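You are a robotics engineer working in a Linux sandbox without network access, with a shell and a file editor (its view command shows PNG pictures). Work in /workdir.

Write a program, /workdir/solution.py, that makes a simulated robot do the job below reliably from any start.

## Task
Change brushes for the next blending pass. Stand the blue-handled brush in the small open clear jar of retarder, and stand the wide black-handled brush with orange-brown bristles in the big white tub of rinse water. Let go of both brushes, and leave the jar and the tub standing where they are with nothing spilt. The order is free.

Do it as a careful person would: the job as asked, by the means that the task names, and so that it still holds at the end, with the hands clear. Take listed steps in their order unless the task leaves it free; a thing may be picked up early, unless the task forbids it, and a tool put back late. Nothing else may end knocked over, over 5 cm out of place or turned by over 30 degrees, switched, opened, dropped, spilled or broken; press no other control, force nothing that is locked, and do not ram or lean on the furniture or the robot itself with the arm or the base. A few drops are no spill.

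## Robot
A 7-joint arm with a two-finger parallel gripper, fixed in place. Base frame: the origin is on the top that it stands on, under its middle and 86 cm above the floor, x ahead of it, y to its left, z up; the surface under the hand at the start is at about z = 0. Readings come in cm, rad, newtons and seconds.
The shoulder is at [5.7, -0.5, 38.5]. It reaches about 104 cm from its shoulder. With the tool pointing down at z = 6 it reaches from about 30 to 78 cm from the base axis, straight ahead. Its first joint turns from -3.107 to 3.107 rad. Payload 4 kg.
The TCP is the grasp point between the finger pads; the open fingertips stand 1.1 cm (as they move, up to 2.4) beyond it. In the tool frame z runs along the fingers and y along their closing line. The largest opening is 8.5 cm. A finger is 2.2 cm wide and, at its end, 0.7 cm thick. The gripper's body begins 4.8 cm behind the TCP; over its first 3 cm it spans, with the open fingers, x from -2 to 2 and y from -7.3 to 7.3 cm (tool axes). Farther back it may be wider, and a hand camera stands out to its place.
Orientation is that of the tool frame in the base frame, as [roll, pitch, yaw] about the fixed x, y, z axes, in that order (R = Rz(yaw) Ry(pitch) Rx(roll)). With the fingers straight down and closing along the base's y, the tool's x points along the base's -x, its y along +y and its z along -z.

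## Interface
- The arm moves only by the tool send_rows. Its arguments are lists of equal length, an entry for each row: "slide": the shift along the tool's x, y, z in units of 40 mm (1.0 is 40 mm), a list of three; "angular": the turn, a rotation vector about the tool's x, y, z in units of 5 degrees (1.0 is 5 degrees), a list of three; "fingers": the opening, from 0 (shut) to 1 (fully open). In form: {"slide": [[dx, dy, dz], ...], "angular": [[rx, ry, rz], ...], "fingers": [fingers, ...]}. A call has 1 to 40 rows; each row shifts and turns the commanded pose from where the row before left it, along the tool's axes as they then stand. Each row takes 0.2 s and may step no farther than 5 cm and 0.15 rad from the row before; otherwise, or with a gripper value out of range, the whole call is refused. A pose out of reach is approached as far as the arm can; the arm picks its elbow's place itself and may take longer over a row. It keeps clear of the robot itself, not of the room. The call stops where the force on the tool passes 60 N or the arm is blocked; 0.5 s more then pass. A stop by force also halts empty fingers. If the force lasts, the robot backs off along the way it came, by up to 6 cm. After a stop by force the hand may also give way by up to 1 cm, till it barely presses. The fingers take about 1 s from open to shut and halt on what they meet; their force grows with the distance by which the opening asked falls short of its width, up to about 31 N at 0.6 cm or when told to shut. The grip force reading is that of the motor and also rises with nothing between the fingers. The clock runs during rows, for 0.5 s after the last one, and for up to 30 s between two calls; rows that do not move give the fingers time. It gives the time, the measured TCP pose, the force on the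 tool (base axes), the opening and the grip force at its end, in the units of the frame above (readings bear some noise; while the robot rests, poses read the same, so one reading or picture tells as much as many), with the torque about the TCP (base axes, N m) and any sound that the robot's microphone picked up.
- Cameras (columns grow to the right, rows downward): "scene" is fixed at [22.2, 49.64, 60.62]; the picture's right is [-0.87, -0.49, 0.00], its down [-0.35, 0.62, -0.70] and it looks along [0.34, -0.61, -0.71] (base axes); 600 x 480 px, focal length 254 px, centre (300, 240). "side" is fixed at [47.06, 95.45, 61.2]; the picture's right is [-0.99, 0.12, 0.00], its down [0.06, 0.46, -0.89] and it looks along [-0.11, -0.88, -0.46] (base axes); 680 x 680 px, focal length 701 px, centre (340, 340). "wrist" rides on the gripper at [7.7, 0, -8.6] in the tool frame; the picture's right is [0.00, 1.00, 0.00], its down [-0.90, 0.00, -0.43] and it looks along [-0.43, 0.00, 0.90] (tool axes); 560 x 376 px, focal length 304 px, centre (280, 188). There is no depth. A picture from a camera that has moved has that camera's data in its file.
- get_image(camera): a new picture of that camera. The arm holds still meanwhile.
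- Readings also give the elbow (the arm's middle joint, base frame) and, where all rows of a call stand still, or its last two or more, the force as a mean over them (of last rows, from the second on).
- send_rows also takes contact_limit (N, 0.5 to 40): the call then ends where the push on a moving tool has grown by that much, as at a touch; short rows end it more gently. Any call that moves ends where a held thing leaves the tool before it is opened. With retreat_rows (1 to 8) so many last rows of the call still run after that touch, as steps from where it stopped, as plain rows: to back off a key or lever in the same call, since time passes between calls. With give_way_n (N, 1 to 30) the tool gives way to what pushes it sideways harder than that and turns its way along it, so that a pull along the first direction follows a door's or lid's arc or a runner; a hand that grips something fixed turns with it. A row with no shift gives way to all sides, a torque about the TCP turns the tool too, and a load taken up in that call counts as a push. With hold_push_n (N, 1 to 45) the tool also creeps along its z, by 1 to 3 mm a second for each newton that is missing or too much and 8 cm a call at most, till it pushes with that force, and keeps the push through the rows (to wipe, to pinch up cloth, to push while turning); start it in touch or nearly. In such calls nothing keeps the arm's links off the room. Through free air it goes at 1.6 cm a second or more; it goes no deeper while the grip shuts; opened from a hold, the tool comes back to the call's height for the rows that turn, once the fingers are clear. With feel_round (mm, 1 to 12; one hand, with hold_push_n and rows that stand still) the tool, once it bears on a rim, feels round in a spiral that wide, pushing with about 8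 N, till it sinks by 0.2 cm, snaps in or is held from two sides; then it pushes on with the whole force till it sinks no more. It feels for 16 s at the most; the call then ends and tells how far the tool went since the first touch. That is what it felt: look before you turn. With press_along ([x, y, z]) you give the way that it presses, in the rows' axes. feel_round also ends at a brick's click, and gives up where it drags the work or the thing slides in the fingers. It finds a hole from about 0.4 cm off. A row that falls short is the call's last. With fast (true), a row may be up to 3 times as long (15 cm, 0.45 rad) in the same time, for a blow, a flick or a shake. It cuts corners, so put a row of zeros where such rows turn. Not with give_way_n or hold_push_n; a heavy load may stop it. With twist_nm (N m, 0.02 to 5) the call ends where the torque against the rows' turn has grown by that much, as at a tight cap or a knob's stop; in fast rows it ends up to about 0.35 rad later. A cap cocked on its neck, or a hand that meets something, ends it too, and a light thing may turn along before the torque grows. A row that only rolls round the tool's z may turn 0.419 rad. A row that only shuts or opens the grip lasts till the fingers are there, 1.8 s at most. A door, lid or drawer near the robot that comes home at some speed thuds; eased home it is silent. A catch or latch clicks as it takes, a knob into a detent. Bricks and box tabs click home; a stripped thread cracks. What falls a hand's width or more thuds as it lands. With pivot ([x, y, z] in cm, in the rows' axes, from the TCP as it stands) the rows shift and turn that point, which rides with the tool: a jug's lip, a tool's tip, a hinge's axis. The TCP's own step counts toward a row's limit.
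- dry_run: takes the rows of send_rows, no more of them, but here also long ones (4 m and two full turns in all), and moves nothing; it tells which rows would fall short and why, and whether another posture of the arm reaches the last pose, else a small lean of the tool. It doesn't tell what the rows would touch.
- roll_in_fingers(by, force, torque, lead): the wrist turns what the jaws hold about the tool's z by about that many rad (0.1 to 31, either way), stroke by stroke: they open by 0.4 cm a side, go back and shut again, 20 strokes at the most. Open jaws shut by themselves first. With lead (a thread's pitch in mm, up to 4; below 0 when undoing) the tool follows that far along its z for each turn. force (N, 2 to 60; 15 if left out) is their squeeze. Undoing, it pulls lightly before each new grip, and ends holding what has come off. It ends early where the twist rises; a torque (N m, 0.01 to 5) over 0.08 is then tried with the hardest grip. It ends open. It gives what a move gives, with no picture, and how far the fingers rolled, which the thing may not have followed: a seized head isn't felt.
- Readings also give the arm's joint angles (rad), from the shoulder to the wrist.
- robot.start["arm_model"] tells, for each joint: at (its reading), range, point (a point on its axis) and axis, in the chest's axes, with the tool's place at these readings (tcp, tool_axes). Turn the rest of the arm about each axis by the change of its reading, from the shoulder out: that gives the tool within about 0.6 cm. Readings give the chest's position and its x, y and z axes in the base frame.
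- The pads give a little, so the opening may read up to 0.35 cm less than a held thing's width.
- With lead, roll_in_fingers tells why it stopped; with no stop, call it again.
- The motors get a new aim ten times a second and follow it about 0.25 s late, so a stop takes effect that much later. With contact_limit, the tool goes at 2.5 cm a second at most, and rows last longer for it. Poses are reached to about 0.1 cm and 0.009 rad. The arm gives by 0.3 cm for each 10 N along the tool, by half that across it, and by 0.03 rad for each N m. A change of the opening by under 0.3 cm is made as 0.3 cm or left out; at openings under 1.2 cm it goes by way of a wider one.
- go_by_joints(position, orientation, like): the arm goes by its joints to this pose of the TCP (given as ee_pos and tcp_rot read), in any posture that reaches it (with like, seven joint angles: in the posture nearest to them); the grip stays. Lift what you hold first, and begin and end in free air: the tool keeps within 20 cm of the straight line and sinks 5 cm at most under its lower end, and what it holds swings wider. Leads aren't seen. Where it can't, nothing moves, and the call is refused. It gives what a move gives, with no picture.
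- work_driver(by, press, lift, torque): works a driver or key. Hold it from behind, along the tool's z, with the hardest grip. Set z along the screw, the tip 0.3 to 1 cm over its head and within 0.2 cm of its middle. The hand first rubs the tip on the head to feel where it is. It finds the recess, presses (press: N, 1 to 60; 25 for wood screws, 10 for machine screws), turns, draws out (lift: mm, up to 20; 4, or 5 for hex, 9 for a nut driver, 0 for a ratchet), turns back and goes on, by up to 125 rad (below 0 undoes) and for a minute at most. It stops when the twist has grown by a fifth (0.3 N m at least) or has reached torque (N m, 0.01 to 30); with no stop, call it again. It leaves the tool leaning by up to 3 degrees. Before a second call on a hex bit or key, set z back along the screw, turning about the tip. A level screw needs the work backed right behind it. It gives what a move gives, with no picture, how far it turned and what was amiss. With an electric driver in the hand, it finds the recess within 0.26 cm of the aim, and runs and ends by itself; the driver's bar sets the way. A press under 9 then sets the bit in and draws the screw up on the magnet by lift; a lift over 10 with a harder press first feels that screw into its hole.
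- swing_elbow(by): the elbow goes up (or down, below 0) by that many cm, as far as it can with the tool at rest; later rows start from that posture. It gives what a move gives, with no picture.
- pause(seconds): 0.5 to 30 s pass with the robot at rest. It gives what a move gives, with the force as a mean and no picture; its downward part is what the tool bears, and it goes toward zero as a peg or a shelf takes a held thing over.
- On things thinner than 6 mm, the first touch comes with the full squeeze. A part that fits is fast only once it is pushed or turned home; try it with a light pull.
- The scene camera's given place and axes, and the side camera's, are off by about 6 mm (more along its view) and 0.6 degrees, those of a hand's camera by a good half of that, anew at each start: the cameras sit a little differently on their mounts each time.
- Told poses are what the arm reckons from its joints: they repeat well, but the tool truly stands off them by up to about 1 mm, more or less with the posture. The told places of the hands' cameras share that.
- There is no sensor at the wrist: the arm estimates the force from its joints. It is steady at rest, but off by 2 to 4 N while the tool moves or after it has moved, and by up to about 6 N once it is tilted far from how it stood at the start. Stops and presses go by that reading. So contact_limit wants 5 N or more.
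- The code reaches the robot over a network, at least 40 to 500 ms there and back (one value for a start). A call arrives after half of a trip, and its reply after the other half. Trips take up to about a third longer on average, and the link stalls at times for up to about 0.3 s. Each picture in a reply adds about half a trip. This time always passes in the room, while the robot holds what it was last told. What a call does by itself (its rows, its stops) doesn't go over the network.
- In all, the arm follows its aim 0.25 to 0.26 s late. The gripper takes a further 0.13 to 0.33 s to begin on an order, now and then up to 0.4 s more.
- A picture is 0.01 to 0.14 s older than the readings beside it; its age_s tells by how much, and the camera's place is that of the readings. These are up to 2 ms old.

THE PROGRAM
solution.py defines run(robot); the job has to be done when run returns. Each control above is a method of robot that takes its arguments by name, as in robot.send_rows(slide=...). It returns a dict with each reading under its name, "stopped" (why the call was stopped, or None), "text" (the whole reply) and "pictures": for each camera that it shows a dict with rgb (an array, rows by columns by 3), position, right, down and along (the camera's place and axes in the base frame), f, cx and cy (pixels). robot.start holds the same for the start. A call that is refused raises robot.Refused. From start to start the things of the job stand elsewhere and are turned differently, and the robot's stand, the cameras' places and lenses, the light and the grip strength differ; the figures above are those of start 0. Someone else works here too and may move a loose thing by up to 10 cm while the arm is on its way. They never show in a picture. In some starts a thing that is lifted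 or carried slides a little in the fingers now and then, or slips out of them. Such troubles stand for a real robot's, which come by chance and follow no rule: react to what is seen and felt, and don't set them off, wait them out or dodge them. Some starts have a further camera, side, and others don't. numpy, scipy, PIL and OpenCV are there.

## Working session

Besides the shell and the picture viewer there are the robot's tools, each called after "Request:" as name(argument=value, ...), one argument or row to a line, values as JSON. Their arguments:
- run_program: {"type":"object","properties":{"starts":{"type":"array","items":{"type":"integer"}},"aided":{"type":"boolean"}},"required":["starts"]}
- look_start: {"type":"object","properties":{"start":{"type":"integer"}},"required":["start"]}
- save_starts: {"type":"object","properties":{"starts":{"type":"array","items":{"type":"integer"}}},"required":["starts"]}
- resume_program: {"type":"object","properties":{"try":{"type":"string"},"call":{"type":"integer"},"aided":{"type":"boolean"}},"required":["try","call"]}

Start 0 reads:
time_s: 0.0
ee_pos: [54.33, -1.06, 34.55]
tcp_rot: [-3.142, 0.0, 3.142]
contact_force: [0.0, 0.0, 0.0]
torque: [0.0, 0.0, 0.0]
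opening: 8.52
gripper_force: 0.2
joint angles: [-0.56, 0.637, -0.941, 1.431, 0.518, 1.332, 2.733]
elbow: [26.37, -13.8, 72.61]
chest position: [0.02, -0.0, 38.49]
chest axes: [[1.0, 0.0002, 0.0], [-0.0002, 1.0, 0.0], [0.0, 0.0, 1.0]]
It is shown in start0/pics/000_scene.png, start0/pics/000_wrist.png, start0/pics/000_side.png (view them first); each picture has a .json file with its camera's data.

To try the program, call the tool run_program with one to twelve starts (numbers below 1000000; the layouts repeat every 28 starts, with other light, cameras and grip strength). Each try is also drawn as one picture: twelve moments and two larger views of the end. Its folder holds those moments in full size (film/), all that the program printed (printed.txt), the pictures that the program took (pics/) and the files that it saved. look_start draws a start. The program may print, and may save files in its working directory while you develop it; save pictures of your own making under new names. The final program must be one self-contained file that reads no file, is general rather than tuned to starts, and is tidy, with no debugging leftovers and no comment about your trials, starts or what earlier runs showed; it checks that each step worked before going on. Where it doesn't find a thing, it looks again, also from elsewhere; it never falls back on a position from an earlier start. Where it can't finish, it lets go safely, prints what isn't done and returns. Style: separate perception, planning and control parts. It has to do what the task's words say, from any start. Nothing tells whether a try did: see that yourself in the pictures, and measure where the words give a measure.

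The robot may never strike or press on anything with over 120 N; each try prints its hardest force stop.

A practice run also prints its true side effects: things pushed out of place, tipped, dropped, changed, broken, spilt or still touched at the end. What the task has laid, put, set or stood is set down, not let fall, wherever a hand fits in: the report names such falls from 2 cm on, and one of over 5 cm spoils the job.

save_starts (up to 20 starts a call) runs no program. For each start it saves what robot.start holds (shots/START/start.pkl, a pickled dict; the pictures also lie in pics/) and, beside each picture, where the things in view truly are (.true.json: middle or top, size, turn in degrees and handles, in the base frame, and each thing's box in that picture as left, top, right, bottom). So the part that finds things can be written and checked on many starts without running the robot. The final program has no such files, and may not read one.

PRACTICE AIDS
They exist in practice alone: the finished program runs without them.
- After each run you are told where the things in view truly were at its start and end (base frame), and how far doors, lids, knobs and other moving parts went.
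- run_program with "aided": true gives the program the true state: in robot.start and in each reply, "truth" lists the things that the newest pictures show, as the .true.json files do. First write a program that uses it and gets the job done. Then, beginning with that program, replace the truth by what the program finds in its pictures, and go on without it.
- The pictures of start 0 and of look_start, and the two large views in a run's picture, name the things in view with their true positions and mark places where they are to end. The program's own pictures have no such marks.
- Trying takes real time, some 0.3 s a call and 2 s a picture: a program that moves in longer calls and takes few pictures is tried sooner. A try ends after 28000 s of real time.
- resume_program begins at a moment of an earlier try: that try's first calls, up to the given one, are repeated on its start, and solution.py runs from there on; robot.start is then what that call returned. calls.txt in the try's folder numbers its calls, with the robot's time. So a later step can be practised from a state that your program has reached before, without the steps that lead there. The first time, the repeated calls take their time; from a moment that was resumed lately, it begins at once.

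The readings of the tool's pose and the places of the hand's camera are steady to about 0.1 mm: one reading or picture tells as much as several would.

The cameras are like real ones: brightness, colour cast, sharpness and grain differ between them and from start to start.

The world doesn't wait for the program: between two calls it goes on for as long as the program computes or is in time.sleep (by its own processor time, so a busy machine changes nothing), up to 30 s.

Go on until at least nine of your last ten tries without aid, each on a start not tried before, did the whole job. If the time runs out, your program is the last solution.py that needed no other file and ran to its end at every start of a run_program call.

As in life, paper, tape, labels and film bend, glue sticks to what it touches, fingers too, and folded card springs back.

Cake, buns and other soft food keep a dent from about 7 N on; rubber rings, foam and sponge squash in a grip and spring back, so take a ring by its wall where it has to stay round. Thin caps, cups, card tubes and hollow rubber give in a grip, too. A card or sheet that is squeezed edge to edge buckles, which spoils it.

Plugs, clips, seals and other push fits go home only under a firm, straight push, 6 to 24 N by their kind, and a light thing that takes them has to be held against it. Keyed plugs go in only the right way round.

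```bash
cd /workdir && ls -laR . | head -50 && cat start0/pics/*.json; nproc; free -g; python3 -c "import sys,cv2,scipy,numpy;print(sys.version,cv2.__version__,scipy.__version__,numpy.__version__)"; pip list 2>/dev/null
```

```text
.:
total 16
drwxr-xr-x  4 agent agent 4096 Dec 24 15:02 .
drwxr-xr-x 22 root  root  4096 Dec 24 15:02 ..
drwxr-xr-x  2 agent agent 4096 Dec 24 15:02 pics
drwxr-xr-x  3 agent agent 4096 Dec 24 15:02 start0

./pics:
total 8
drwxr-xr-x 2 agent agent 4096 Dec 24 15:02 .
drwxr-xr-x 4 agent agent 4096 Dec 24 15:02 ..

./start0:
total 12
drwxr-xr-x 3 agent agent 4096 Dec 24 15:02 .
drwxr-xr-x 4 agent agent 4096 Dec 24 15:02 ..
drwxr-xr-x 2 agent agent 4096 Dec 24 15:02 pics

./start0/pics:
total 1460
drwxr-xr-x 2 agent agent   4096 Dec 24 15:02 .
drwxr-xr-x 3 agent agent   4096 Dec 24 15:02 ..
-rw-r--r-- 1 agent agent    191 Jan  1  1970 000_scene.json
-rw-r--r-- 1 agent agent 375623 Jan  1  1970 000_scene.png
-rw-r--r-- 1 agent agent    193 Jan  1  1970 000_side.json
-rw-r--r-- 1 agent agent 742354 Jan  1  1970 000_side.png
-rw-r--r-- 1 agent agent    192 Jan  1  1970 000_wrist.json
-rw-r--r-- 1 agent agent 350496 Jan  1  1970 000_wrist.png
{"position": [22.2, 49.64, 60.62], "right": [-0.874, -0.486, 0.0], "down": [-0.3464, 0.623, -0.7013], "along": [0.3408, -0.6129, -0.7129], "f": 253.7, "cx": 300.0, "cy": 240.0, "age_s": 0.04}{"position": [47.06, 95.45, 61.2], "right": [-0.9923, 0.1238, 0.0], "down": [0.0569, 0.4564, -0.888], "along": [-0.1099, -0.8811, -0.4599], "f": 700.8, "cx": 340.0, "cy": 340.0, "age_s": 0.032}{"position": [46.73, -1.09, 43.12], "right": [-0.0012, 1.0, 0.0011], "down": [0.9023, 0.0006, 0.4309], "along": [0.4309, 0.0016, -0.9023], "f": 303.7, "cx": 280.0, "cy": 188.0, "age_s": 0.019}2
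               total        used        free      shared  buff/cache   available
Mem:               3           0           3           0           0           3
Swap:              0           0           0
3.13.15 (main, Aug  5 2026, 12:25:43) [GCC 15.3.0] 4.12.0 1.16.1 2.3.5
```

View /workdir/start0/pics/000_scene.png

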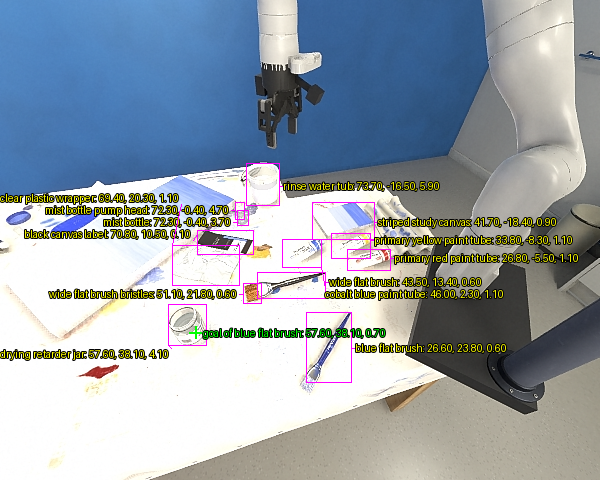

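View /workdir/start0/pics/000_wrist.png

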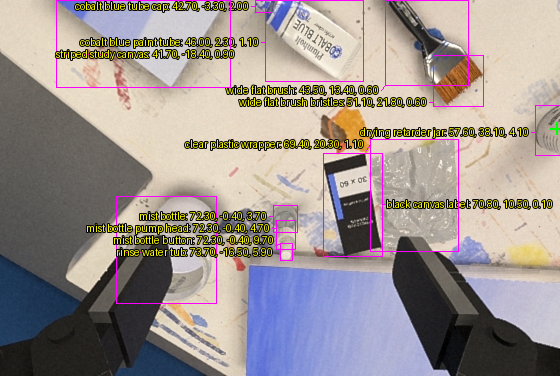

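View /workdir/start0/pics/000_side.png

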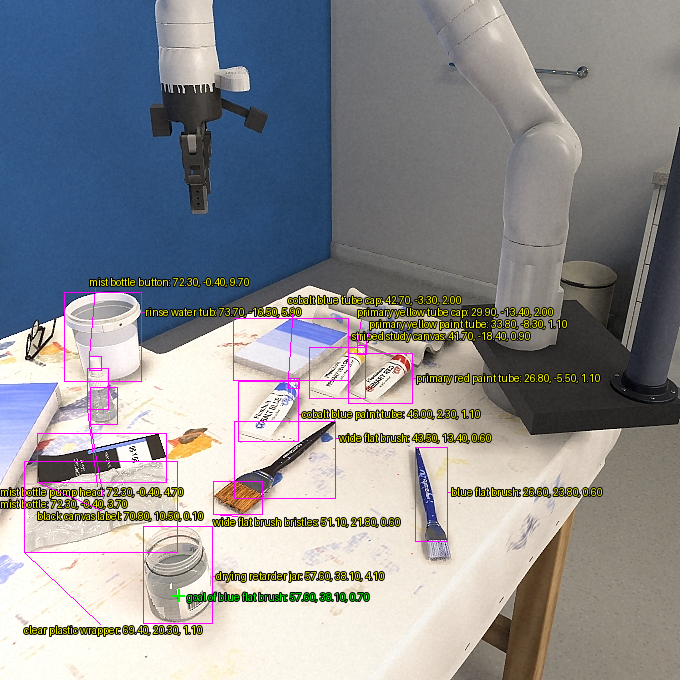

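Request:
save_starts(
  starts=[0,1,2,3,4,5,6,7,8,9,10,11,12,13,14,15,16,17,18,19],
)

```text
shots/0: start.pkl, pics/000_scene.true.json, pics/000_wrist.true.json, pics/000_side.true.json
shots/1: start.pkl, pics/000_scene.true.json, pics/000_wrist.true.json, pics/000_side.true.json
shots/2: start.pkl, pics/000_scene.true.json, pics/000_wrist.true.json, pics/000_side.true.json
shots/3: start.pkl, pics/000_scene.true.json, pics/000_wrist.true.json, pics/000_side.true.json
shots/4: start.pkl, pics/000_scene.true.json, pics/000_wrist.true.json, pics/000_side.true.json
shots/5: start.pkl, pics/000_scene.true.json, pics/000_wrist.true.json, pics/000_side.true.json
shots/6: start.pkl, pics/000_scene.true.json, pics/000_wrist.true.json, pics/000_side.true.json
shots/7: start.pkl, pics/000_scene.true.json, pics/000_wrist.true.json, pics/000_side.true.json
shots/8: start.pkl, pics/000_scene.true.json, pics/000_wrist.true.json, pics/000_side.true.json
shots/9: start.pkl, pics/000_scene.true.json, pics/000_wrist.true.json, pics/000_side.true.json
shots/10: start.pkl, pics/000_scene.true.json, pics/000_wrist.true.json, pics/000_side.true.json
shots/11: start.pkl, pics/000_scene.true.json, pics/000_wrist.true.json, pics/000_side.true.json
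shots/12: start.pkl, pics/000_scene.true.json, pics/000_wrist.true.json, pics/000_side.true.json
shots/13: start.pkl, pics/000_scene.true.json, pics/000_wrist.true.json, pics/000_side.true.json
shots/14: start.pkl, pics/000_scene.true.json, pics/000_wrist.true.json, pics/000_side.true.json
shots/15: start.pkl, pics/000_scene.true.json, pics/000_wrist.true.json, pics/000_side.true.json
shots/16: start.pkl, pics/000_scene.true.json, pics/000_wrist.true.json, pics/000_side.true.json
shots/17: start.pkl, pics/000_scene.true.json, pics/000_wrist.true.json, pics/000_side.true.json
shots/18: start.pkl, pics/000_scene.true.json, pics/000_wrist.true.json, pics/000_side.true.json
shots/19: start.pkl, pics/000_scene.true.json, pics/000_wrist.true.json, pics/000_side.true.json
```

```bash
cd /workdir && ls shots/0 shots/0/pics; cat shots/0/pics/000_scene.true.json; echo; python3 -c "
import pickle
d=pickle.load(open('shots/0/start.pkl','rb'))
for k,v in d.items():
    if k=='pictures':
        for c,p in v.items(): print(c,{a:(b.shape if a=='rgb' else b) for a,b in p.items()})
    else: print(k,repr(v))
"
```

```text
shots/0:
pics
start.pkl

shots/0/pics:
000_scene.json
000_scene.png
000_scene.true.json
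000_side.json
000_side.png
000_side.true.json
000_wrist.json
000_wrist.png
000_wrist.true.json
{"time_s": 0.0, "things": [{"name": "blue flat brush", "centre": [26.6, 23.8, 0.6], "size": [18.8, 2.6, 1.2], "yaw": 85.0, "tilt": 1, "foot_top_z": [-0.2, 1.4], "box": [306, 312, 351, 382]}, {"name": "drying retarder jar", "centre": [57.6, 38.1, 4.1], "size": [6.7, 6.7, 8.2], "yaw": -54.0, "tilt": 0, "foot_top_z": [0.0, 8.2], "box": [168, 304, 206, 345]}, {"name": "wide flat brush", "centre": [43.5, 13.4, 0.6], "size": [19.6, 5.0, 1.2], "yaw": 47.0, "tilt": 0, "foot_top_z": [0.0, 1.2], "box": [257, 272, 325, 298]}, {"name": "rinse water tub", "centre": [73.7, -16.5, 5.9], "size": [12.3, 12.3, 11.9], "yaw": -73.0, "tilt": 0, "foot_top_z": [0.0, 11.9], "box": [246, 163, 279, 205]}, {"name": "mist bottle button", "centre": [72.3, -0.4, 9.7], "moves": "slides", "axis": [0.0, 0.0, -1.0], "now": -0.0, "shut_open": [0.0, 0.6]}, {"name": "mist bottle pump head", "centre": [72.3, -0.4, 4.7], "size": [2.7, 2.7, 8.3], "yaw": 115.0, "tilt": 0, "foot_top_z": [0.6, 8.9], "box": [235, 202, 244, 219]}, {"name": "cobalt blue paint tube", "centre": [46.0, 2.3, 1.1], "size": [3.5, 5.1, 13.3], "yaw": -117.0, "tilt": 82, "foot_top_z": [-1.7, 3.8], "box": [282, 239, 321, 267]}, {"name": "cobalt blue tube cap", "centre": [42.7, -3.3, 2.0], "size": [1.8, 1.8, 1.4], "yaw": -117.0, "tilt": 82, "foot_top_z": [1.0, 3.1]}, {"name": "mist bottle", "centre": [72.3, -0.4, 3.7], "size": [4.0, 4.0, 7.4], "yaw": 115.0, "tilt": 0, "foot_top_z": [0.0, 7.4], "box": [237, 210, 248, 225]}, {"name": "striped study canvas", "centre": [41.7, -18.4, 0.9], "size": [18.0, 13.0, 1.8], "yaw": -129.0, "tilt": 0, "foot_top_z": [0.0, 1.8], "box": [312, 202, 374, 239]}, {"name": "black canvas label", "centre": [70.8, 10.5, 0.1],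 "corners": [[79.8, 9.8, 0.9], [78.0, 15.9, 0.8], [61.7, 11.3, 0.0], [63.4, 5.1, 0.0]], "top_z": 0.9, "own_corners": [[78.0, 15.9, 0.8], [61.7, 11.3, 0.0], [63.4, 5.1, 0.0], [79.8, 9.8, 0.9]], "lies_open": 1.0, "box": [197, 230, 253, 254]}, {"name": "primary yellow paint tube", "centre": [33.8, -8.3, 1.1], "size": [3.5, 5.1, 13.3], "yaw": -123.0, "tilt": 82, "foot_top_z": [-1.7, 3.8], "box": [331, 233, 370, 258]}, {"name": "wide flat brush bristles", "centre": [51.1, 21.8, 0.6], "moves": "turns", "axis": [-0.74, 0.68, 0.0], "pivot": [50.2, 20.7, 0.6], "now": 0.6, "shut_open": [0.0, 55.0], "box": [243, 283, 261, 303]}, {"name": "clear plastic wrapper", "centre": [69.4, 20.3, 1.1], "corners": [[79.5, 16.6, 0.0], [76.5, 28.5, 0.0], [59.1, 23.7, 0.3], [62.4, 12.0, 0.0]], "top_z": 2.6, "own_corners": [[76.5, 28.5, 0.0], [59.1, 23.7, 0.3], [62.4, 12.0, 0.0], [79.5, 16.6, 0.0]], "lies_open": 0.87, "box": [172, 245, 239, 285]}, {"name": "primary yellow tube cap", "centre": [29.9, -13.4, 2.0], "size": [1.8, 1.8, 1.4], "yaw": -123.0, "tilt": 82, "foot_top_z": [1.0, 3.1]}, {"name": "primary red paint tube", "centre": [26.8, -5.5, 1.1], "size": [3.5, 5.1, 13.3], "yaw": -135.0, "tilt": 82, "foot_top_z": [-1.7, 3.8], "box": [347, 249, 390, 270]}]}
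stopped None
text 'time_s: 0.0\nee_pos: [54.33, -1.06, 34.55]\ntcp_rot: [-3.142, 0.0, 3.142]\ncontact_force: [0.0, 0.0, 0.0]\ntorque: [0.0, 0.0, 0.0]\nopening: 8.52\ngripper_force: 0.2\njoint angles: [-0.56, 0.637, -0.941, 1.431, 0.518, 1.332, 2.733]\nelbow: [26.37, -13.8, 72.61]\nchest position: [0.02, -0.0, 38.49]\nchest axes: [[1.0, 0.0002, 0.0], [-0.0002, 1.0, 0.0], [0.0, 0.0, 1.0]]'
time_s 0.0
ee_pos [54.33, -1.06, 34.55]
tcp_rot [-3.142, 0.0, 3.142]
contact_force [0.0, 0.0, 0.0]
torque [0.0, 0.0, 0.0]
opening 8.52
gripper_force 0.2
joint angles [-0.56, 0.637, -0.941, 1.431, 0.518, 1.332, 2.733]
elbow [26.37, -13.8, 72.61]
chest position [0.02, -0.0, 38.49]
chest axes [[1.0, 0.0002, 0.0], [-0.0002, 1.0, 0.0], [0.0, 0.0, 1.0]]
scene {'position': array([22.2 , 49.64, 60.62]), 'right': array([-0.874, -0.486,  0.   ]), 'down': array([-0.3464,  0.623 , -0.7013]), 'along': array([ 0.3408, -0.6129, -0.7129]), 'f': 253.7, 'cx': 300.0, 'cy': 240.0, 'age_s': 0.04, 'rgb': (480, 600, 3)}
wrist {'position': array([46.73, -1.09, 43.12]), 'right': array([-0.0012,  1.    ,  0.0011]), 'down': array([9.023e-01, 6.000e-04, 4.309e-01]), 'along': array([ 0.4309,  0.0016, -0.9023]), 'f': 303.7, 'cx': 280.0, 'cy': 188.0, 'age_s': 0.019, 'rgb': (376, 560, 3)}
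side {'position': array([47.06, 95.45, 61.2 ]), 'right': array([-0.9923,  0.1238,  0.    ]), 'down': array([ 0.0569,  0.4564, -0.888 ]), 'along': array([-0.1099, -0.8811, -0.4599]), 'f': 700.8, 'cx': 340.0, 'cy': 340.0, 'age_s': 0.032, 'rgb': (680, 680, 3)}
arm_model {'at': [-0.56008, 0.63739, -0.94073, 1.43169, 0.51766, 1.33221, 2.73388], 'range': [[-3.05433, 3.05433], [-2.19911, 2.19911], [-3.05433, 3.05433], [0.03491, 2.53073], [-3.05433, 3.05433], [-2.04204, 2.04204], [-3.05433, 3.05433]], 'point': [[6.0, 0.0, -12.83], [5.71, -0.46, 0.0], [15.98, -7.65, 16.91], [26.44, -13.76, 34.13], [44.88, -5.2, 29.52], [54.33, -1.1, 27.02], [54.33, -1.08, 10.28]], 'axis': [[0.0, 0.0, 1.0], [0.5312, 0.8472, 0.0], [-0.5042, 0.3161, -0.8037], [-0.2372, 0.8441, 0.4808], [-0.8923, -0.385, 0.2357], [-0.3962, 0.9182, -0.0001], [-0.0006, -0.0001, 1.0]], 'slides': [False, False, False, False, False, False, False], 'tcp': [54.34, -1.08, -3.93], 'tool_axes': [[-1.0, 0.0002, -0.0006], [0.0002, 1.0, 0.0001], [0.0006, 0.0001, -1.0]]}
```

Request:
save_starts(
  starts=[20,21,22,23,24,25,26,27,28,29,30,31,32,33,34,35,36,37,38,39],
)

```text
shots/20: start.pkl, pics/000_scene.true.json, pics/000_wrist.true.json, pics/000_side.true.json
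shots/21: start.pkl, pics/000_scene.true.json, pics/000_wrist.true.json, pics/000_side.true.json
shots/22: start.pkl, pics/000_scene.true.json, pics/000_wrist.true.json, pics/000_side.true.json
shots/23: start.pkl, pics/000_scene.true.json, pics/000_wrist.true.json, pics/000_side.true.json
shots/24: start.pkl, pics/000_scene.true.json, pics/000_wrist.true.json, pics/000_side.true.json
shots/25: start.pkl, pics/000_scene.true.json, pics/000_wrist.true.json, pics/000_side.true.json
shots/26: start.pkl, pics/000_scene.true.json, pics/000_wrist.true.json, pics/000_side.true.json
shots/27: start.pkl, pics/000_scene.true.json, pics/000_wrist.true.json, pics/000_side.true.json
shots/28: start.pkl, pics/000_scene.true.json, pics/000_wrist.true.json, pics/000_side.true.json
shots/29: start.pkl, pics/000_scene.true.json, pics/000_wrist.true.json, pics/000_side.true.json
shots/30: start.pkl, pics/000_scene.true.json, pics/000_wrist.true.json, pics/000_side.true.json
shots/31: start.pkl, pics/000_scene.true.json, pics/000_wrist.true.json, pics/000_side.true.json
shots/32: start.pkl, pics/000_scene.true.json, pics/000_wrist.true.json, pics/000_side.true.json
shots/33: start.pkl, pics/000_scene.true.json, pics/000_wrist.true.json, pics/000_side.true.json
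shots/34: start.pkl, pics/000_scene.true.json, pics/000_wrist.true.json, pics/000_side.true.json
shots/35: start.pkl, pics/000_scene.true.json, pics/000_wrist.true.json, pics/000_side.true.json
shots/36: start.pkl, pics/000_scene.true.json, pics/000_wrist.true.json, pics/000_side.true.json
shots/37: start.pkl, pics/000_scene.true.json, pics/000_wrist.true.json, pics/000_side.true.json
shots/38: start.pkl, pics/000_scene.true.json, pics/000_wrist.true.json, pics/000_side.true.json
shots/39: start.pkl, pics/000_scene.true.json, pics/000_wrist.true.json, pics/000_side.true.json
```

```bash
cd /workdir && cat > tab.py <<'E'
import pickle,json,glob,os,numpy as np
def truth(s):
    T={}
    for f in glob.glob(f'shots/{s}/pics/*.true.json'):
        for t in json.load(open(f))['things']:
            T.setdefault(t['name'],t)
    return T
if __name__=='__main__':
  names=set()
  for s in sorted(map(int,os.listdir('shots'))):
    d=pickle.load(open(f'shots/{s}/start.pkl','rb'));T=truth(s);names|=set(T)
    print(s,list(d['pictures']),d['ee_pos'],d['tcp_rot'],d['chest position'])
    for n in ['blue flat brush','wide flat brush','drying retarder jar','rinse water tub']:
        t=T.get(n)
        print('   ',n,t and (t['centre'],t['size'],t['yaw'],t['tilt'],t['foot_top_z']))
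  print(names)
E
python3 tab.py
```

```text
0 ['scene', 'wrist', 'side'] [54.33, -1.06, 34.55] [-3.142, 0.0, 3.142] [0.02, -0.0, 38.49]
    blue flat brush ([26.6, 23.8, 0.6], [18.8, 2.6, 1.2], 85.0, 1, [-0.2, 1.4])
    wide flat brush ([43.5, 13.4, 0.6], [19.6, 5.0, 1.2], 47.0, 0, [0.0, 1.2])
    drying retarder jar ([57.6, 38.1, 4.1], [6.7, 6.7, 8.2], -54.0, 0, [0.0, 8.2])
    rinse water tub ([73.7, -16.5, 5.9], [12.3, 12.3, 11.9], -73.0, 0, [0.0, 11.9])
1 ['scene', 'wrist', 'side'] [42.67, -6.04, 40.45] [-3.141, -0.002, -3.142] [-0.01, 0.01, 38.48]
    blue flat brush ([54.7, 41.0, 0.6], [18.8, 2.6, 1.2], 178.0, 1, [-0.2, 1.4])
    wide flat brush ([42.1, 11.6, 0.6], [19.6, 5.0, 1.2], 44.0, 0, [0.0, 1.2])
    drying retarder jar ([61.9, 63.2, 4.1], [6.7, 6.7, 8.2], -52.0, 0, [0.0, 8.2])
    rinse water tub ([79.1, -17.9, 5.9], [12.3, 12.3, 11.9], 58.0, 0, [0.0, 11.9])
2 ['scene', 'wrist', 'side'] [27.49, 36.84, 35.49] [-3.141, 0.0, 3.141] [-0.0, 0.01, 38.49]
    blue flat brush ([59.3, 35.9, 0.6], [18.8, 2.6, 1.2], -133.0, 1, [-0.2, 1.4])
    wide flat brush ([27.2, 13.5, 0.6], [19.6, 5.0, 1.2], 5.0, 0, [0.0, 1.2])
    drying retarder jar ([61.6, 58.1, 4.1], [6.7, 6.7, 8.2], 166.0, 0, [0.0, 8.2])
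    rinse water tub ([62.7, -23.8, 5.9], [12.3, 12.3, 11.9], 25.0, 0, [0.0, 11.9])
3 ['scene', 'wrist', 'side'] [54.06, 5.21, 32.94] [3.142, 0.0, -3.14] [0.01, 0.02, 38.48]
    blue flat brush ([30.1, 33.2, 0.6], [18.8, 2.6, 1.2], 33.0, 1, [-0.2, 1.4])
    wide flat brush ([21.3, 18.3, 0.6], [19.6, 5.0, 1.2], -33.0, 0, [0.0, 1.2])
    drying retarder jar ([50.3, 52.8, 4.1], [6.7, 6.7, 8.2], 58.0, 0, [0.0, 8.2])
    rinse water tub ([72.4, -13.1, 5.9], [12.3, 12.3, 11.9], -78.0, 0, [0.0, 11.9])
4 ['scene', 'wrist', 'side'] [42.69, -17.1, 42.9] [3.14, 0.003, -3.138] [0.0, -0.01, 38.48]
    blue flat brush ([32.5, 13.8, 0.6], [18.8, 2.6, 1.2], 41.0, 1, [-0.2, 1.4])
    wide flat brush ([33.4, 2.3, 0.6], [19.6, 5.0, 1.2], 38.0, 0, [0.0, 1.2])
    drying retarder jar ([63.0, 59.6, 4.1], [6.7, 6.7, 8.2], -72.0, 0, [0.0, 8.2])
    rinse water tub ([67.7, -27.0, 5.9], [12.3, 12.3, 11.9], -141.0, 0, [0.0, 11.9])
5 ['scene', 'wrist', 'side'] [50.52, 21.8, 41.74] [3.14, 0.002, -3.142] [0.01, -0.01, 38.47]
    blue flat brush ([52.1, 38.7, 0.6], [18.8, 2.6, 1.2], 135.0, 1, [-0.2, 1.4])
    wide flat brush ([25.2, 21.1, 0.6], [19.6, 5.0, 1.2], -71.0, 0, [0.0, 1.2])
    drying retarder jar ([76.5, 61.7, 4.1], [6.7, 6.7, 8.2], 122.0, 0, [0.0, 8.2])
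    rinse water tub ([66.8, -19.1, 5.9], [12.3, 12.3, 11.9], -110.0, 0, [0.0, 11.9])
6 ['scene', 'wrist', 'side'] [50.9, 4.08, 38.67] [-3.142, 0.0, 3.142] [0.01, -0.01, 38.5]
    blue flat brush ([32.8, 45.4, 0.6], [18.8, 2.6, 1.2], -142.0, 1, [-0.2, 1.4])
    wide flat brush ([32.5, 15.9, 0.6], [19.6, 5.0, 1.2], -101.0, 0, [0.0, 1.2])
    drying retarder jar ([52.4, 58.3, 4.1], [6.7, 6.7, 8.2], -157.0, 0, [0.0, 8.2])
    rinse water tub ([63.7, -17.7, 5.9], [12.3, 12.3, 11.9], 62.0, 0, [0.0, 11.9])
7 ['scene', 'wrist', 'side'] [52.81, -12.88, 34.99] [-3.142, 0.0, -3.136] [0.02, -0.01, 38.48]
    blue flat brush ([53.0, 39.9, 0.6], [18.8, 2.6, 1.2], -70.0, 1, [-0.2, 1.4])
    wide flat brush ([23.5, 10.6, 0.6], [19.6, 5.0, 1.2], 58.0, 0, [0.0, 1.2])
    drying retarder jar ([78.1, 59.6, 4.1], [6.7, 6.7, 8.2], -125.0, 0, [0.0, 8.2])
    rinse water tub ([72.0, -18.4, 5.9], [12.3, 12.3, 11.9], 150.0, 0, [0.0, 11.9])
8 ['scene', 'wrist', 'side'] [20.26, 46.32, 36.47] [3.141, 0.0, -3.142] [0.0, -0.0, 38.47]
    blue flat brush ([49.4, 47.1, 0.6], [18.8, 2.6, 1.2], -165.0, 1, [-0.2, 1.4])
    wide flat brush ([39.5, 13.4, 0.6], [19.6, 5.0, 1.2], 53.0, 0, [0.0, 1.2])
    drying retarder jar ([68.0, 57.3, 4.1], [6.7, 6.7, 8.2], -9.0, 0, [0.0, 8.2])
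    rinse water tub ([75.9, -16.6, 5.9], [12.3, 12.3, 11.9], -78.0, 0, [0.0, 11.9])
9 ['scene', 'wrist', 'side'] [51.11, 18.43, 34.92] [-3.141, 0.0, 3.141] [-0.02, 0.01, 38.48]
    blue flat brush ([48.9, 45.6, 0.6], [18.8, 2.6, 1.2], 45.0, 1, [-0.2, 1.4])
    wide flat brush ([20.0, 23.8, 0.6], [19.6, 5.0, 1.2], 10.0, 0, [0.0, 1.2])
    drying retarder jar ([57.5, 61.7, 4.1], [6.7, 6.7, 8.2], 27.0, 0, [0.0, 8.2])
    rinse water tub ([69.7, -11.2, 5.9], [12.3, 12.3, 11.9], -46.0, 0, [0.0, 11.9])
10 ['scene', 'wrist', 'side'] [22.47, 38.57, 40.81] [3.142, 0.0, 3.141] [0.02, -0.0, 38.47]
    blue flat brush ([47.3, 42.0, 0.6], [18.8, 2.6, 1.2], -150.0, 1, [-0.2, 1.4])
    wide flat brush ([31.3, 8.9, 0.6], [19.6, 5.0, 1.2], -109.0, 0, [0.0, 1.2])
    drying retarder jar ([67.5, 58.3, 4.1], [6.7, 6.7, 8.2], 156.0, 0, [0.0, 8.2])
    rinse water tub ([62.9, -24.4, 5.9], [12.3, 12.3, 11.9], 33.0, 0, [0.0, 11.9])
11 ['scene', 'wrist', 'side'] [41.31, 11.68, 39.55] [3.14, 0.002, 3.142] [0.03, -0.01, 38.47]
    blue flat brush ([63.4, 52.0, 0.6], [18.8, 2.6, 1.2], -148.0, 1, [-0.2, 1.4])
    wide flat brush ([29.1, 18.6, 0.6], [19.6, 5.0, 1.2], 7.0, 0, [0.0, 1.2])
    drying retarder jar ([52.9, 63.6, 4.1], [6.7, 6.7, 8.2], 67.0, 0, [0.0, 8.2])
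    rinse water tub ([75.7, -14.4, 5.9], [12.3, 12.3, 11.9], -138.0, 0, [0.0, 11.9])
12 ['scene', 'wrist', 'side'] [41.24, 10.49, 42.86] [-3.142, 0.0, 3.142] [0.0, -0.01, 38.47]
    blue flat brush ([45.9, 29.0, 0.6], [18.8, 2.6, 1.2], 26.0, 1, [-0.2, 1.4])
    wide flat brush ([29.2, 17.0, 0.6], [19.6, 5.0, 1.2], -75.0, 0, [0.0, 1.2])
    drying retarder jar ([63.9, 51.1, 4.1], [6.7, 6.7, 8.2], 8.0, 0, [0.0, 8.2])
    rinse water tub ([72.1, -22.3, 5.9], [12.3, 12.3, 11.9], -114.0, 0, [0.0, 11.9])
13 ['scene', 'wrist', 'side'] [42.56, -8.45, 39.6] [-3.142, 0.002, -3.141] [-0.01, -0.0, 38.47]
    blue flat brush ([40.8, 46.3, 0.6], [18.8, 2.6, 1.2], 2.0, 1, [-0.2, 1.4])
    wide flat brush ([28.0, 21.9, 0.6], [19.6, 5.0, 1.2], 75.0, 0, [0.0, 1.2])
    drying retarder jar ([72.5, 72.1, 4.1], [6.7, 6.7, 8.2], 69.0, 0, [0.0, 8.2])
    rinse water tub ([72.4, -13.1, 5.9], [12.3, 12.3, 11.9], -78.0, 0, [0.0, 11.9])
14 ['scene', 'wrist', 'side'] [45.97, -0.11, 37.67] [3.141, 0.0, 3.14] [-0.0, 0.0, 38.48]
    blue flat brush ([30.1, 33.5, 0.6], [18.8, 2.6, 1.2], 12.0, 1, [-0.2, 1.4])
    wide flat brush ([38.5, 14.8, 0.6], [19.6, 5.0, 1.2], 72.0, 0, [0.0, 1.2])
    drying retarder jar ([48.9, 50.3, 4.1], [6.7, 6.7, 8.2], -67.0, 0, [0.0, 8.2])
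    rinse water tub ([72.8, -18.4, 5.9], [12.3, 12.3, 11.9], -170.0, 0, [0.0, 11.9])
15 ['scene', 'wrist', 'side'] [51.58, -17.14, 33.54] [-3.141, 0.0, 3.141] [-0.01, -0.01, 38.47]
    blue flat brush ([37.1, 30.6, 0.6], [18.8, 2.6, 1.2], 38.0, 1, [-0.2, 1.4])
    wide flat brush ([37.2, 18.3, 0.6], [19.6, 5.0, 1.2], 40.0, 0, [0.0, 1.2])
    drying retarder jar ([59.8, 42.6, 4.1], [6.7, 6.7, 8.2], 3.0, 0, [0.0, 8.2])
    rinse water tub ([72.8, -22.6, 5.9], [12.3, 12.3, 11.9], -108.0, 0, [0.0, 11.9])
16 ['scene', 'wrist', 'side'] [46.47, 28.18, 40.05] [3.142, 0.0, 3.141] [-0.01, -0.02, 38.48]
    blue flat brush ([47.9, 37.8, 0.6], [18.8, 2.6, 1.2], 65.0, 1, [-0.2, 1.4])
    wide flat brush ([21.3, 15.5, 0.6], [19.6, 5.0, 1.2], 36.0, 0, [0.0, 1.2])
    drying retarder jar ([69.1, 55.0, 4.1], [6.7, 6.7, 8.2], -50.0, 0, [0.0, 8.2])
    rinse water tub ([72.6, -15.5, 5.9], [12.3, 12.3, 11.9], -136.0, 0, [0.0, 11.9])
17 ['scene', 'wrist', 'side'] [52.74, 6.32, 34.61] [-3.141, 0.0, 3.141] [0.01, 0.0, 38.48]
    blue flat brush ([39.6, 36.1, 0.6], [18.8, 2.6, 1.2], 113.0, 1, [-0.2, 1.4])
    wide flat brush ([25.2, 21.2, 0.6], [19.6, 5.0, 1.2], -81.0, 0, [0.0, 1.2])
    drying retarder jar ([74.9, 60.3, 4.1], [6.7, 6.7, 8.2], -70.0, 0, [0.0, 8.2])
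    rinse water tub ([73.3, -13.7, 5.9], [12.3, 12.3, 11.9], 135.0, 0, [0.0, 11.9])
18 ['scene', 'wrist', 'side'] [21.5, 39.29, 33.54] [-3.141, 0.0, -3.14] [-0.0, -0.0, 38.49]
    blue flat brush ([27.2, 34.5, 0.6], [18.8, 2.6, 1.2], -38.0, 1, [-0.2, 1.4])
    wide flat brush ([36.9, 12.9, 0.6], [19.6, 5.0, 1.2], 38.0, 0, [0.0, 1.2])
    drying retarder jar ([40.9, 47.6, 4.1], [6.7, 6.7, 8.2], -166.0, 0, [0.0, 8.2])
    rinse water tub ([67.2, -12.9, 5.9], [12.3, 12.3, 11.9], -61.0, 0, [0.0, 11.9])
19 ['scene', 'wrist', 'side'] [27.15, -37.14, 39.91] [-3.142, 0.0, 3.142] [0.0, 0.01, 38.47]
    blue flat brush ([54.3, -0.8, 0.6], [18.8, 2.6, 1.2], -58.0, 1, [-0.2, 1.4])
    wide flat brush ([37.5, -7.4, 0.6], [19.6, 5.0, 1.2], -116.0, 0, [0.0, 1.2])
    drying retarder jar ([87.0, -14.0, 4.1], [6.7, 6.7, 8.2], -56.0, 0, [0.0, 8.2])
    rinse water tub ([32.2, -68.5, 5.9], [12.3, 12.3, 11.9], 179.0, 0, [0.0, 11.9])
20 ['scene', 'wrist', 'side'] [46.88, -1.86, 33.24] [3.14, 0.001, 3.14] [-0.0, 0.01, 38.49]
    blue flat brush ([42.3, 37.3, 0.6], [18.8, 2.6, 1.2], 13.0, 1, [-0.2, 1.4])
    wide flat brush ([24.5, 16.7, 0.6], [19.6, 5.0, 1.2], 49.0, 0, [0.0, 1.2])
    drying retarder jar ([48.9, 52.2, 4.1], [6.7, 6.7, 8.2], -9.0, 0, [0.0, 8.2])
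    rinse water tub ([73.0, -19.4, 5.9], [12.3, 12.3, 11.9], -99.0, 0, [0.0, 11.9])
21 ['scene', 'wrist', 'side'] [27.25, 33.85, 37.46] [-3.142, 0.0, -3.142] [-0.01, -0.02, 38.47]
    blue flat brush ([48.3, 43.9, 0.6], [18.8, 2.6, 1.2], 127.0, 1, [-0.2, 1.4])
    wide flat brush ([27.8, 11.6, 0.6], [19.6, 5.0, 1.2], 65.0, 0, [0.0, 1.2])
    drying retarder jar ([53.8, 58.8, 4.1], [6.7, 6.7, 8.2], 29.0, 0, [0.0, 8.2])
    rinse water tub ([75.2, -19.4, 5.9], [12.3, 12.3, 11.9], -163.0, 0, [0.0, 11.9])
22 ['scene', 'wrist', 'side'] [52.8, -14.68, 37.53] [-3.142, 0.0, 3.141] [-0.0, -0.0, 38.48]
    blue flat brush ([27.3, 28.5, 0.6], [18.8, 2.6, 1.2], 74.0, 1, [-0.2, 1.4])
    wide flat brush ([40.8, 40.3, 0.6], [19.6, 5.0, 1.2], -49.0, 0, [0.0, 1.2])
    drying retarder jar ([58.0, 54.2, 4.1], [6.7, 6.7, 8.2], -37.0, 0, [0.0, 8.2])
    rinse water tub ([68.3, -12.7, 5.9], [12.3, 12.3, 11.9], -145.0, 0, [0.0, 11.9])
23 ['scene', 'wrist', 'side'] [45.87, 3.26, 42.51] [3.141, 0.0, -3.141] [-0.0, 0.01, 38.49]
    blue flat brush ([47.9, 49.2, 0.6], [18.8, 2.6, 1.2], 58.0, 1, [-0.2, 1.4])
    wide flat brush ([33.5, 13.8, 0.6], [19.6, 5.0, 1.2], 160.0, 0, [0.0, 1.2])
    drying retarder jar ([64.1, 64.4, 4.1], [6.7, 6.7, 8.2], -147.0, 0, [0.0, 8.2])
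    rinse water tub ([76.3, -17.6, 5.9], [12.3, 12.3, 11.9], -133.0, 0, [0.0, 11.9])
24 ['scene', 'wrist', 'side'] [43.49, 14.94, 36.48] [-3.141, 0.0, 3.141] [0.01, 0.0, 38.49]
    blue flat brush ([47.9, 35.4, 0.6], [18.8, 2.6, 1.2], -77.0, 1, [-0.2, 1.4])
    wide flat brush ([36.1, 17.6, 0.6], [19.6, 5.0, 1.2], 88.0, 0, [0.0, 1.2])
    drying retarder jar ([61.3, 44.6, 4.1], [6.7, 6.7, 8.2], 82.0, 0, [0.0, 8.2])
    rinse water tub ([71.3, -15.3, 5.9], [12.3, 12.3, 11.9], -129.0, 0, [0.0, 11.9])
25 ['scene', 'wrist', 'side'] [29.76, 35.02, 39.8] [-3.14, 0.0, -3.14] [-0.0, 0.0, 38.49]
    blue flat brush ([58.2, 56.1, 0.6], [18.8, 2.6, 1.2], -106.0, 1, [-0.2, 1.4])
    wide flat brush ([34.7, 15.7, 0.6], [19.6, 5.0, 1.2], -137.0, 0, [0.0, 1.2])
    drying retarder jar ([50.0, 42.8, 4.1], [6.7, 6.7, 8.2], 30.0, 0, [0.0, 8.2])
    rinse water tub ([73.5, -24.6, 5.9], [12.3, 12.3, 11.9], -142.0, 0, [0.0, 11.9])
26 ['scene', 'wrist', 'side'] [45.05, 16.3, 43.65] [3.141, 0.002, -3.142] [0.01, 0.0, 38.48]
    blue flat brush ([54.3, 46.4, 0.6], [18.8, 2.6, 1.2], 147.0, 1, [-0.2, 1.4])
    wide flat brush ([39.0, 17.9, 0.6], [19.6, 5.0, 1.2], 18.0, 0, [0.0, 1.2])
    drying retarder jar ([43.1, 38.7, 4.1], [6.7, 6.7, 8.2], -175.0, 0, [0.0, 8.2])
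    rinse water tub ([75.9, -16.7, 5.9], [12.3, 12.3, 11.9], -78.0, 0, [0.0, 11.9])
27 ['scene', 'wrist', 'side'] [30.76, -34.15, 40.62] [3.142, 0.0, 3.141] [0.0, -0.0, 38.48]
    blue flat brush ([17.1, -20.0, 0.6], [18.8, 2.6, 1.2], -91.0, 1, [-0.2, 1.4])
    wide flat brush ([-1.2, -39.3, 0.6], [19.6, 5.0, 1.2], 36.0, 0, [0.0, 1.2])
    drying retarder jar ([8.1, 32.6, 4.1], [6.7, 6.7, 8.2], 148.0, 0, [0.0, 8.2])
    rinse water tub ([65.8, -26.2, 5.9], [12.3, 12.3, 11.9], 3.0, 0, [0.0, 11.9])
28 ['scene', 'wrist', 'side'] [28.97, 35.71, 36.46] [-3.141, 0.0, -3.142] [-0.0, -0.02, 38.49]
    blue flat brush ([26.6, 23.8, 0.6], [18.8, 2.6, 1.2], 85.0, 1, [-0.2, 1.4])
    wide flat brush ([43.5, 13.4, 0.6], [19.6, 5.0, 1.2], 47.0, 0, [0.0, 1.2])
    drying retarder jar ([57.6, 38.1, 4.1], [6.7, 6.7, 8.2], -54.0, 0, [0.0, 8.2])
    rinse water tub ([73.7, -16.5, 5.9], [12.3, 12.3, 11.9], -73.0, 0, [0.0, 11.9])
29 ['scene', 'wrist', 'side'] [51.44, 2.92, 36.83] [-3.141, 0.002, -3.142] [0.01, 0.0, 38.47]
    blue flat brush ([54.7, 41.0, 0.6], [18.8, 2.6, 1.2], 178.0, 1, [-0.2, 1.4])
    wide flat brush ([42.1, 11.6, 0.6], [19.6, 5.0, 1.2], 44.0, 0, [0.0, 1.2])
    drying retarder jar ([61.9, 63.2, 4.1], [6.7, 6.7, 8.2], -52.0, 0, [0.0, 8.2])
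    rinse water tub ([79.1, -17.9, 5.9], [12.3, 12.3, 11.9], 58.0, 0, [0.0, 11.9])
30 ['scene', 'wrist', 'side'] [31.6, 33.4, 41.92] [3.141, 0.0, -3.141] [-0.01, -0.01, 38.48]
    blue flat brush ([59.3, 35.9, 0.6], [18.8, 2.6, 1.2], -134.0, 1, [-0.2, 1.4])
    wide flat brush ([27.2, 13.4, 0.6], [19.6, 5.0, 1.2], 5.0, 0, [0.0, 1.2])
    drying retarder jar ([61.6, 58.1, 4.1], [6.7, 6.7, 8.2], 166.0, 0, [0.0, 8.2])
    rinse water tub ([62.7, -23.8, 5.9], [12.3, 12.3, 11.9], 25.0, 0, [0.0, 11.9])
31 ['scene', 'wrist', 'side'] [54.02, -5.96, 37.17] [-3.141, 0.0, -3.142] [-0.0, -0.0, 38.48]
    blue flat brush ([30.1, 33.2, 0.6], [18.8, 2.6, 1.2], 33.0, 1, [-0.2, 1.4])
    wide flat brush ([21.3, 18.3, 0.6], [19.6, 5.0, 1.2], -33.0, 0, [0.0, 1.2])
    drying retarder jar ([50.3, 52.8, 4.1], [6.7, 6.7, 8.2], 58.0, 0, [0.0, 8.2])
    rinse water tub ([72.4, -13.1, 5.9], [12.3, 12.3, 11.9], -78.0, 0, [0.0, 11.9])
32 ['scene', 'wrist', 'side'] [51.23, 18.17, 41.81] [-3.142, 0.002, -3.142] [-0.01, -0.0, 38.48]
    blue flat brush ([32.5, 13.8, 0.6], [18.8, 2.6, 1.2], 41.0, 1, [-0.2, 1.4])
    wide flat brush ([33.4, 2.3, 0.6], [19.6, 5.0, 1.2], 38.0, 0, [0.0, 1.2])
    drying retarder jar ([63.0, 59.6, 4.1], [6.7, 6.7, 8.2], -72.0, 0, [0.0, 8.2])
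    rinse water tub ([67.7, -27.0, 5.9], [12.3, 12.3, 11.9], -141.0, 0, [0.0, 11.9])
33 ['scene', 'wrist', 'side'] [47.69, 2.76, 42.73] [-3.141, -0.002, 3.14] [-0.01, -0.01, 38.5]
    blue flat brush ([52.1, 38.7, 0.6], [18.8, 2.6, 1.2], 135.0, 1, [-0.2, 1.4])
    wide flat brush ([25.2, 21.1, 0.6], [19.6, 5.0, 1.2], -71.0, 0, [0.0, 1.2])
    drying retarder jar ([76.5, 61.7, 4.1], [6.7, 6.7, 8.2], 122.0, 0, [0.0, 8.2])
    rinse water tub ([66.8, -19.1, 5.9], [12.3, 12.3, 11.9], -110.0, 0, [0.0, 11.9])
34 ['scene', 'wrist', 'side'] [53.56, -9.4, 37.33] [3.141, 0.002, -3.142] [-0.01, 0.0, 38.49]
    blue flat brush ([32.8, 45.4, 0.6], [18.8, 2.6, 1.2], -142.0, 1, [-0.2, 1.4])
    wide flat brush ([32.5, 15.9, 0.6], [19.6, 5.0, 1.2], -101.0, 0, [0.0, 1.2])
    drying retarder jar ([52.4, 58.3, 4.1], [6.7, 6.7, 8.2], -157.0, 0, [0.0, 8.2])
    rinse water tub ([63.7, -17.7, 5.9], [12.3, 12.3, 11.9], 62.0, 0, [0.0, 11.9])
35 ['scene', 'wrist', 'side'] [45.99, 0.09, 36.58] [-3.142, 0.002, 3.14] [0.0, -0.01, 38.47]
    blue flat brush ([53.0, 39.9, 0.6], [18.8, 2.6, 1.2], -70.0, 1, [-0.2, 1.4])
    wide flat brush ([23.5, 10.6, 0.6], [19.6, 5.0, 1.2], 58.0, 0, [0.0, 1.2])
    drying retarder jar ([78.1, 59.5, 4.1], [6.7, 6.7, 8.2], -125.0, 0, [0.0, 8.2])
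    rinse water tub ([72.0, -18.4, 5.9], [12.3, 12.3, 11.9], 150.0, 0, [0.0, 11.9])
36 ['scene', 'wrist', 'side'] [28.97, 39.17, 39.72] [-3.141, 0.0, -3.141] [-0.01, -0.01, 38.49]
    blue flat brush ([49.4, 47.0, 0.6], [18.8, 2.6, 1.2], -165.0, 1, [-0.2, 1.4])
    wide flat brush ([39.5, 13.4, 0.6], [19.6, 5.0, 1.2], 53.0, 0, [0.0, 1.2])
    drying retarder jar ([68.0, 57.3, 4.1], [6.7, 6.7, 8.2], -9.0, 0, [0.0, 8.2])
    rinse water tub ([75.9, -16.7, 5.9], [12.3, 12.3, 11.9], -78.0, 0, [0.0, 11.9])
37 ['scene', 'wrist', 'side'] [26.98, 37.05, 38.11] [-3.141, 0.0, 3.141] [0.01, -0.0, 38.48]
    blue flat brush ([48.9, 45.6, 0.6], [18.8, 2.6, 1.2], 45.0, 1, [-0.2, 1.4])
    wide flat brush ([20.0, 23.8, 0.6], [19.6, 5.0, 1.2], 9.0, 0, [0.0, 1.2])
    drying retarder jar ([57.5, 61.7, 4.1], [6.7, 6.7, 8.2], 27.0, 0, [0.0, 8.2])
    rinse water tub ([69.7, -11.2, 5.9], [12.3, 12.3, 11.9], -46.0, 0, [0.0, 11.9])
38 ['scene', 'wrist', 'side'] [18.76, 43.2, 43.08] [3.14, 0.0, 3.142] [0.01, -0.0, 38.46]
    blue flat brush ([47.3, 42.0, 0.6], [18.8, 2.6, 1.2], -150.0, 1, [-0.2, 1.4])
    wide flat brush ([31.3, 8.9, 0.6], [19.6, 5.0, 1.2], -109.0, 0, [0.0, 1.2])
    drying retarder jar ([67.5, 58.3, 4.1], [6.7, 6.7, 8.2], 156.0, 0, [0.0, 8.2])
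    rinse water tub ([62.9, -24.4, 5.9], [12.3, 12.3, 11.9], 33.0, 0, [0.0, 11.9])
39 ['scene', 'wrist', 'side'] [43.53, 4.47, 39.65] [3.14, 0.0, -3.142] [0.0, -0.01, 38.47]
    blue flat brush ([63.4, 52.0, 0.6], [18.8, 2.6, 1.2], -148.0, 1, [-0.2, 1.4])
    wide flat brush ([29.1, 18.6, 0.6], [19.6, 5.0, 1.2], 7.0, 0, [0.0, 1.2])
    drying retarder jar ([52.9, 63.6, 4.1], [6.7, 6.7, 8.2], 67.0, 0, [0.0, 8.2])
    rinse water tub ([75.7, -14.4, 5.9], [12.3, 12.3, 11.9], -138.0, 0, [0.0, 11.9])
{'wide flat brush bristles', 'drying retarder jar', 'black canvas label', 'wide flat brush', 'primary yellow paint tube', 'cobalt blue tube cap', 'mist bottle button', 'mist bottle pump head', 'clear plastic wrapper', 'primary red tube cap', 'rinse water tub', 'mist bottle', 'primary red paint tube', 'blue flat brush', 'blue flat brush bristles', 'primary yellow tube cap', 'cobalt blue paint tube', 'striped study canvas'}
```

```bash
cd /workdir && mkdir -p v && cat > mont.py <<'E'
import sys,cv2,numpy as np
def mont(files,out,cols=3,w=600,labels=None):
    ims=[]
    for i,f in enumerate(files):
        im=cv2.imread(f) if isinstance(f,str) else f
        h=int(im.shape[0]*w/im.shape[1]);im=cv2.resize(im,(w,h),interpolation=cv2.INTER_AREA if w<im.shape[1] else cv2.INTER_CUBIC)
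        l=labels[i] if labels else (f[-34:] if isinstance(f,str) else str(i))
        cv2.putText(im,l,(5,16),0,0.5,(0,0,0),3);cv2.putText(im,l,(5,16),0,0.5,(0,255,255),1)
        ims.append(im)
    H=max(i.shape[0] for i in ims)
    ims=[cv2.copyMakeBorder(i,0,H-i.shape[0],0,0,0) for i in ims]
    while len(ims)%cols: ims.append(np.zeros_like(ims[0]))
    cv2.imwrite(out,np.vstack([np.hstack(ims[i:i+cols]) for i in range(0,len(ims),cols)]))
if __name__=='__main__':
    mont(sys.argv[4:],sys.argv[1],int(sys.argv[2]),int(sys.argv[3]))
E
python3 mont.py v/a.png 3 600 shots/{1,2,5,11,13,19,25,27,26}/pics/000_scene.png
python3 mont.py v/b.png 3 560 shots/{1,2,5,8,10,19,25,27,26,18,21,30}/pics/000_wrist.png
python3 mont.py v/c.png 3 600 shots/{1,13,19,25,27,26}/pics/000_side.png
```

```text
(no output)
```

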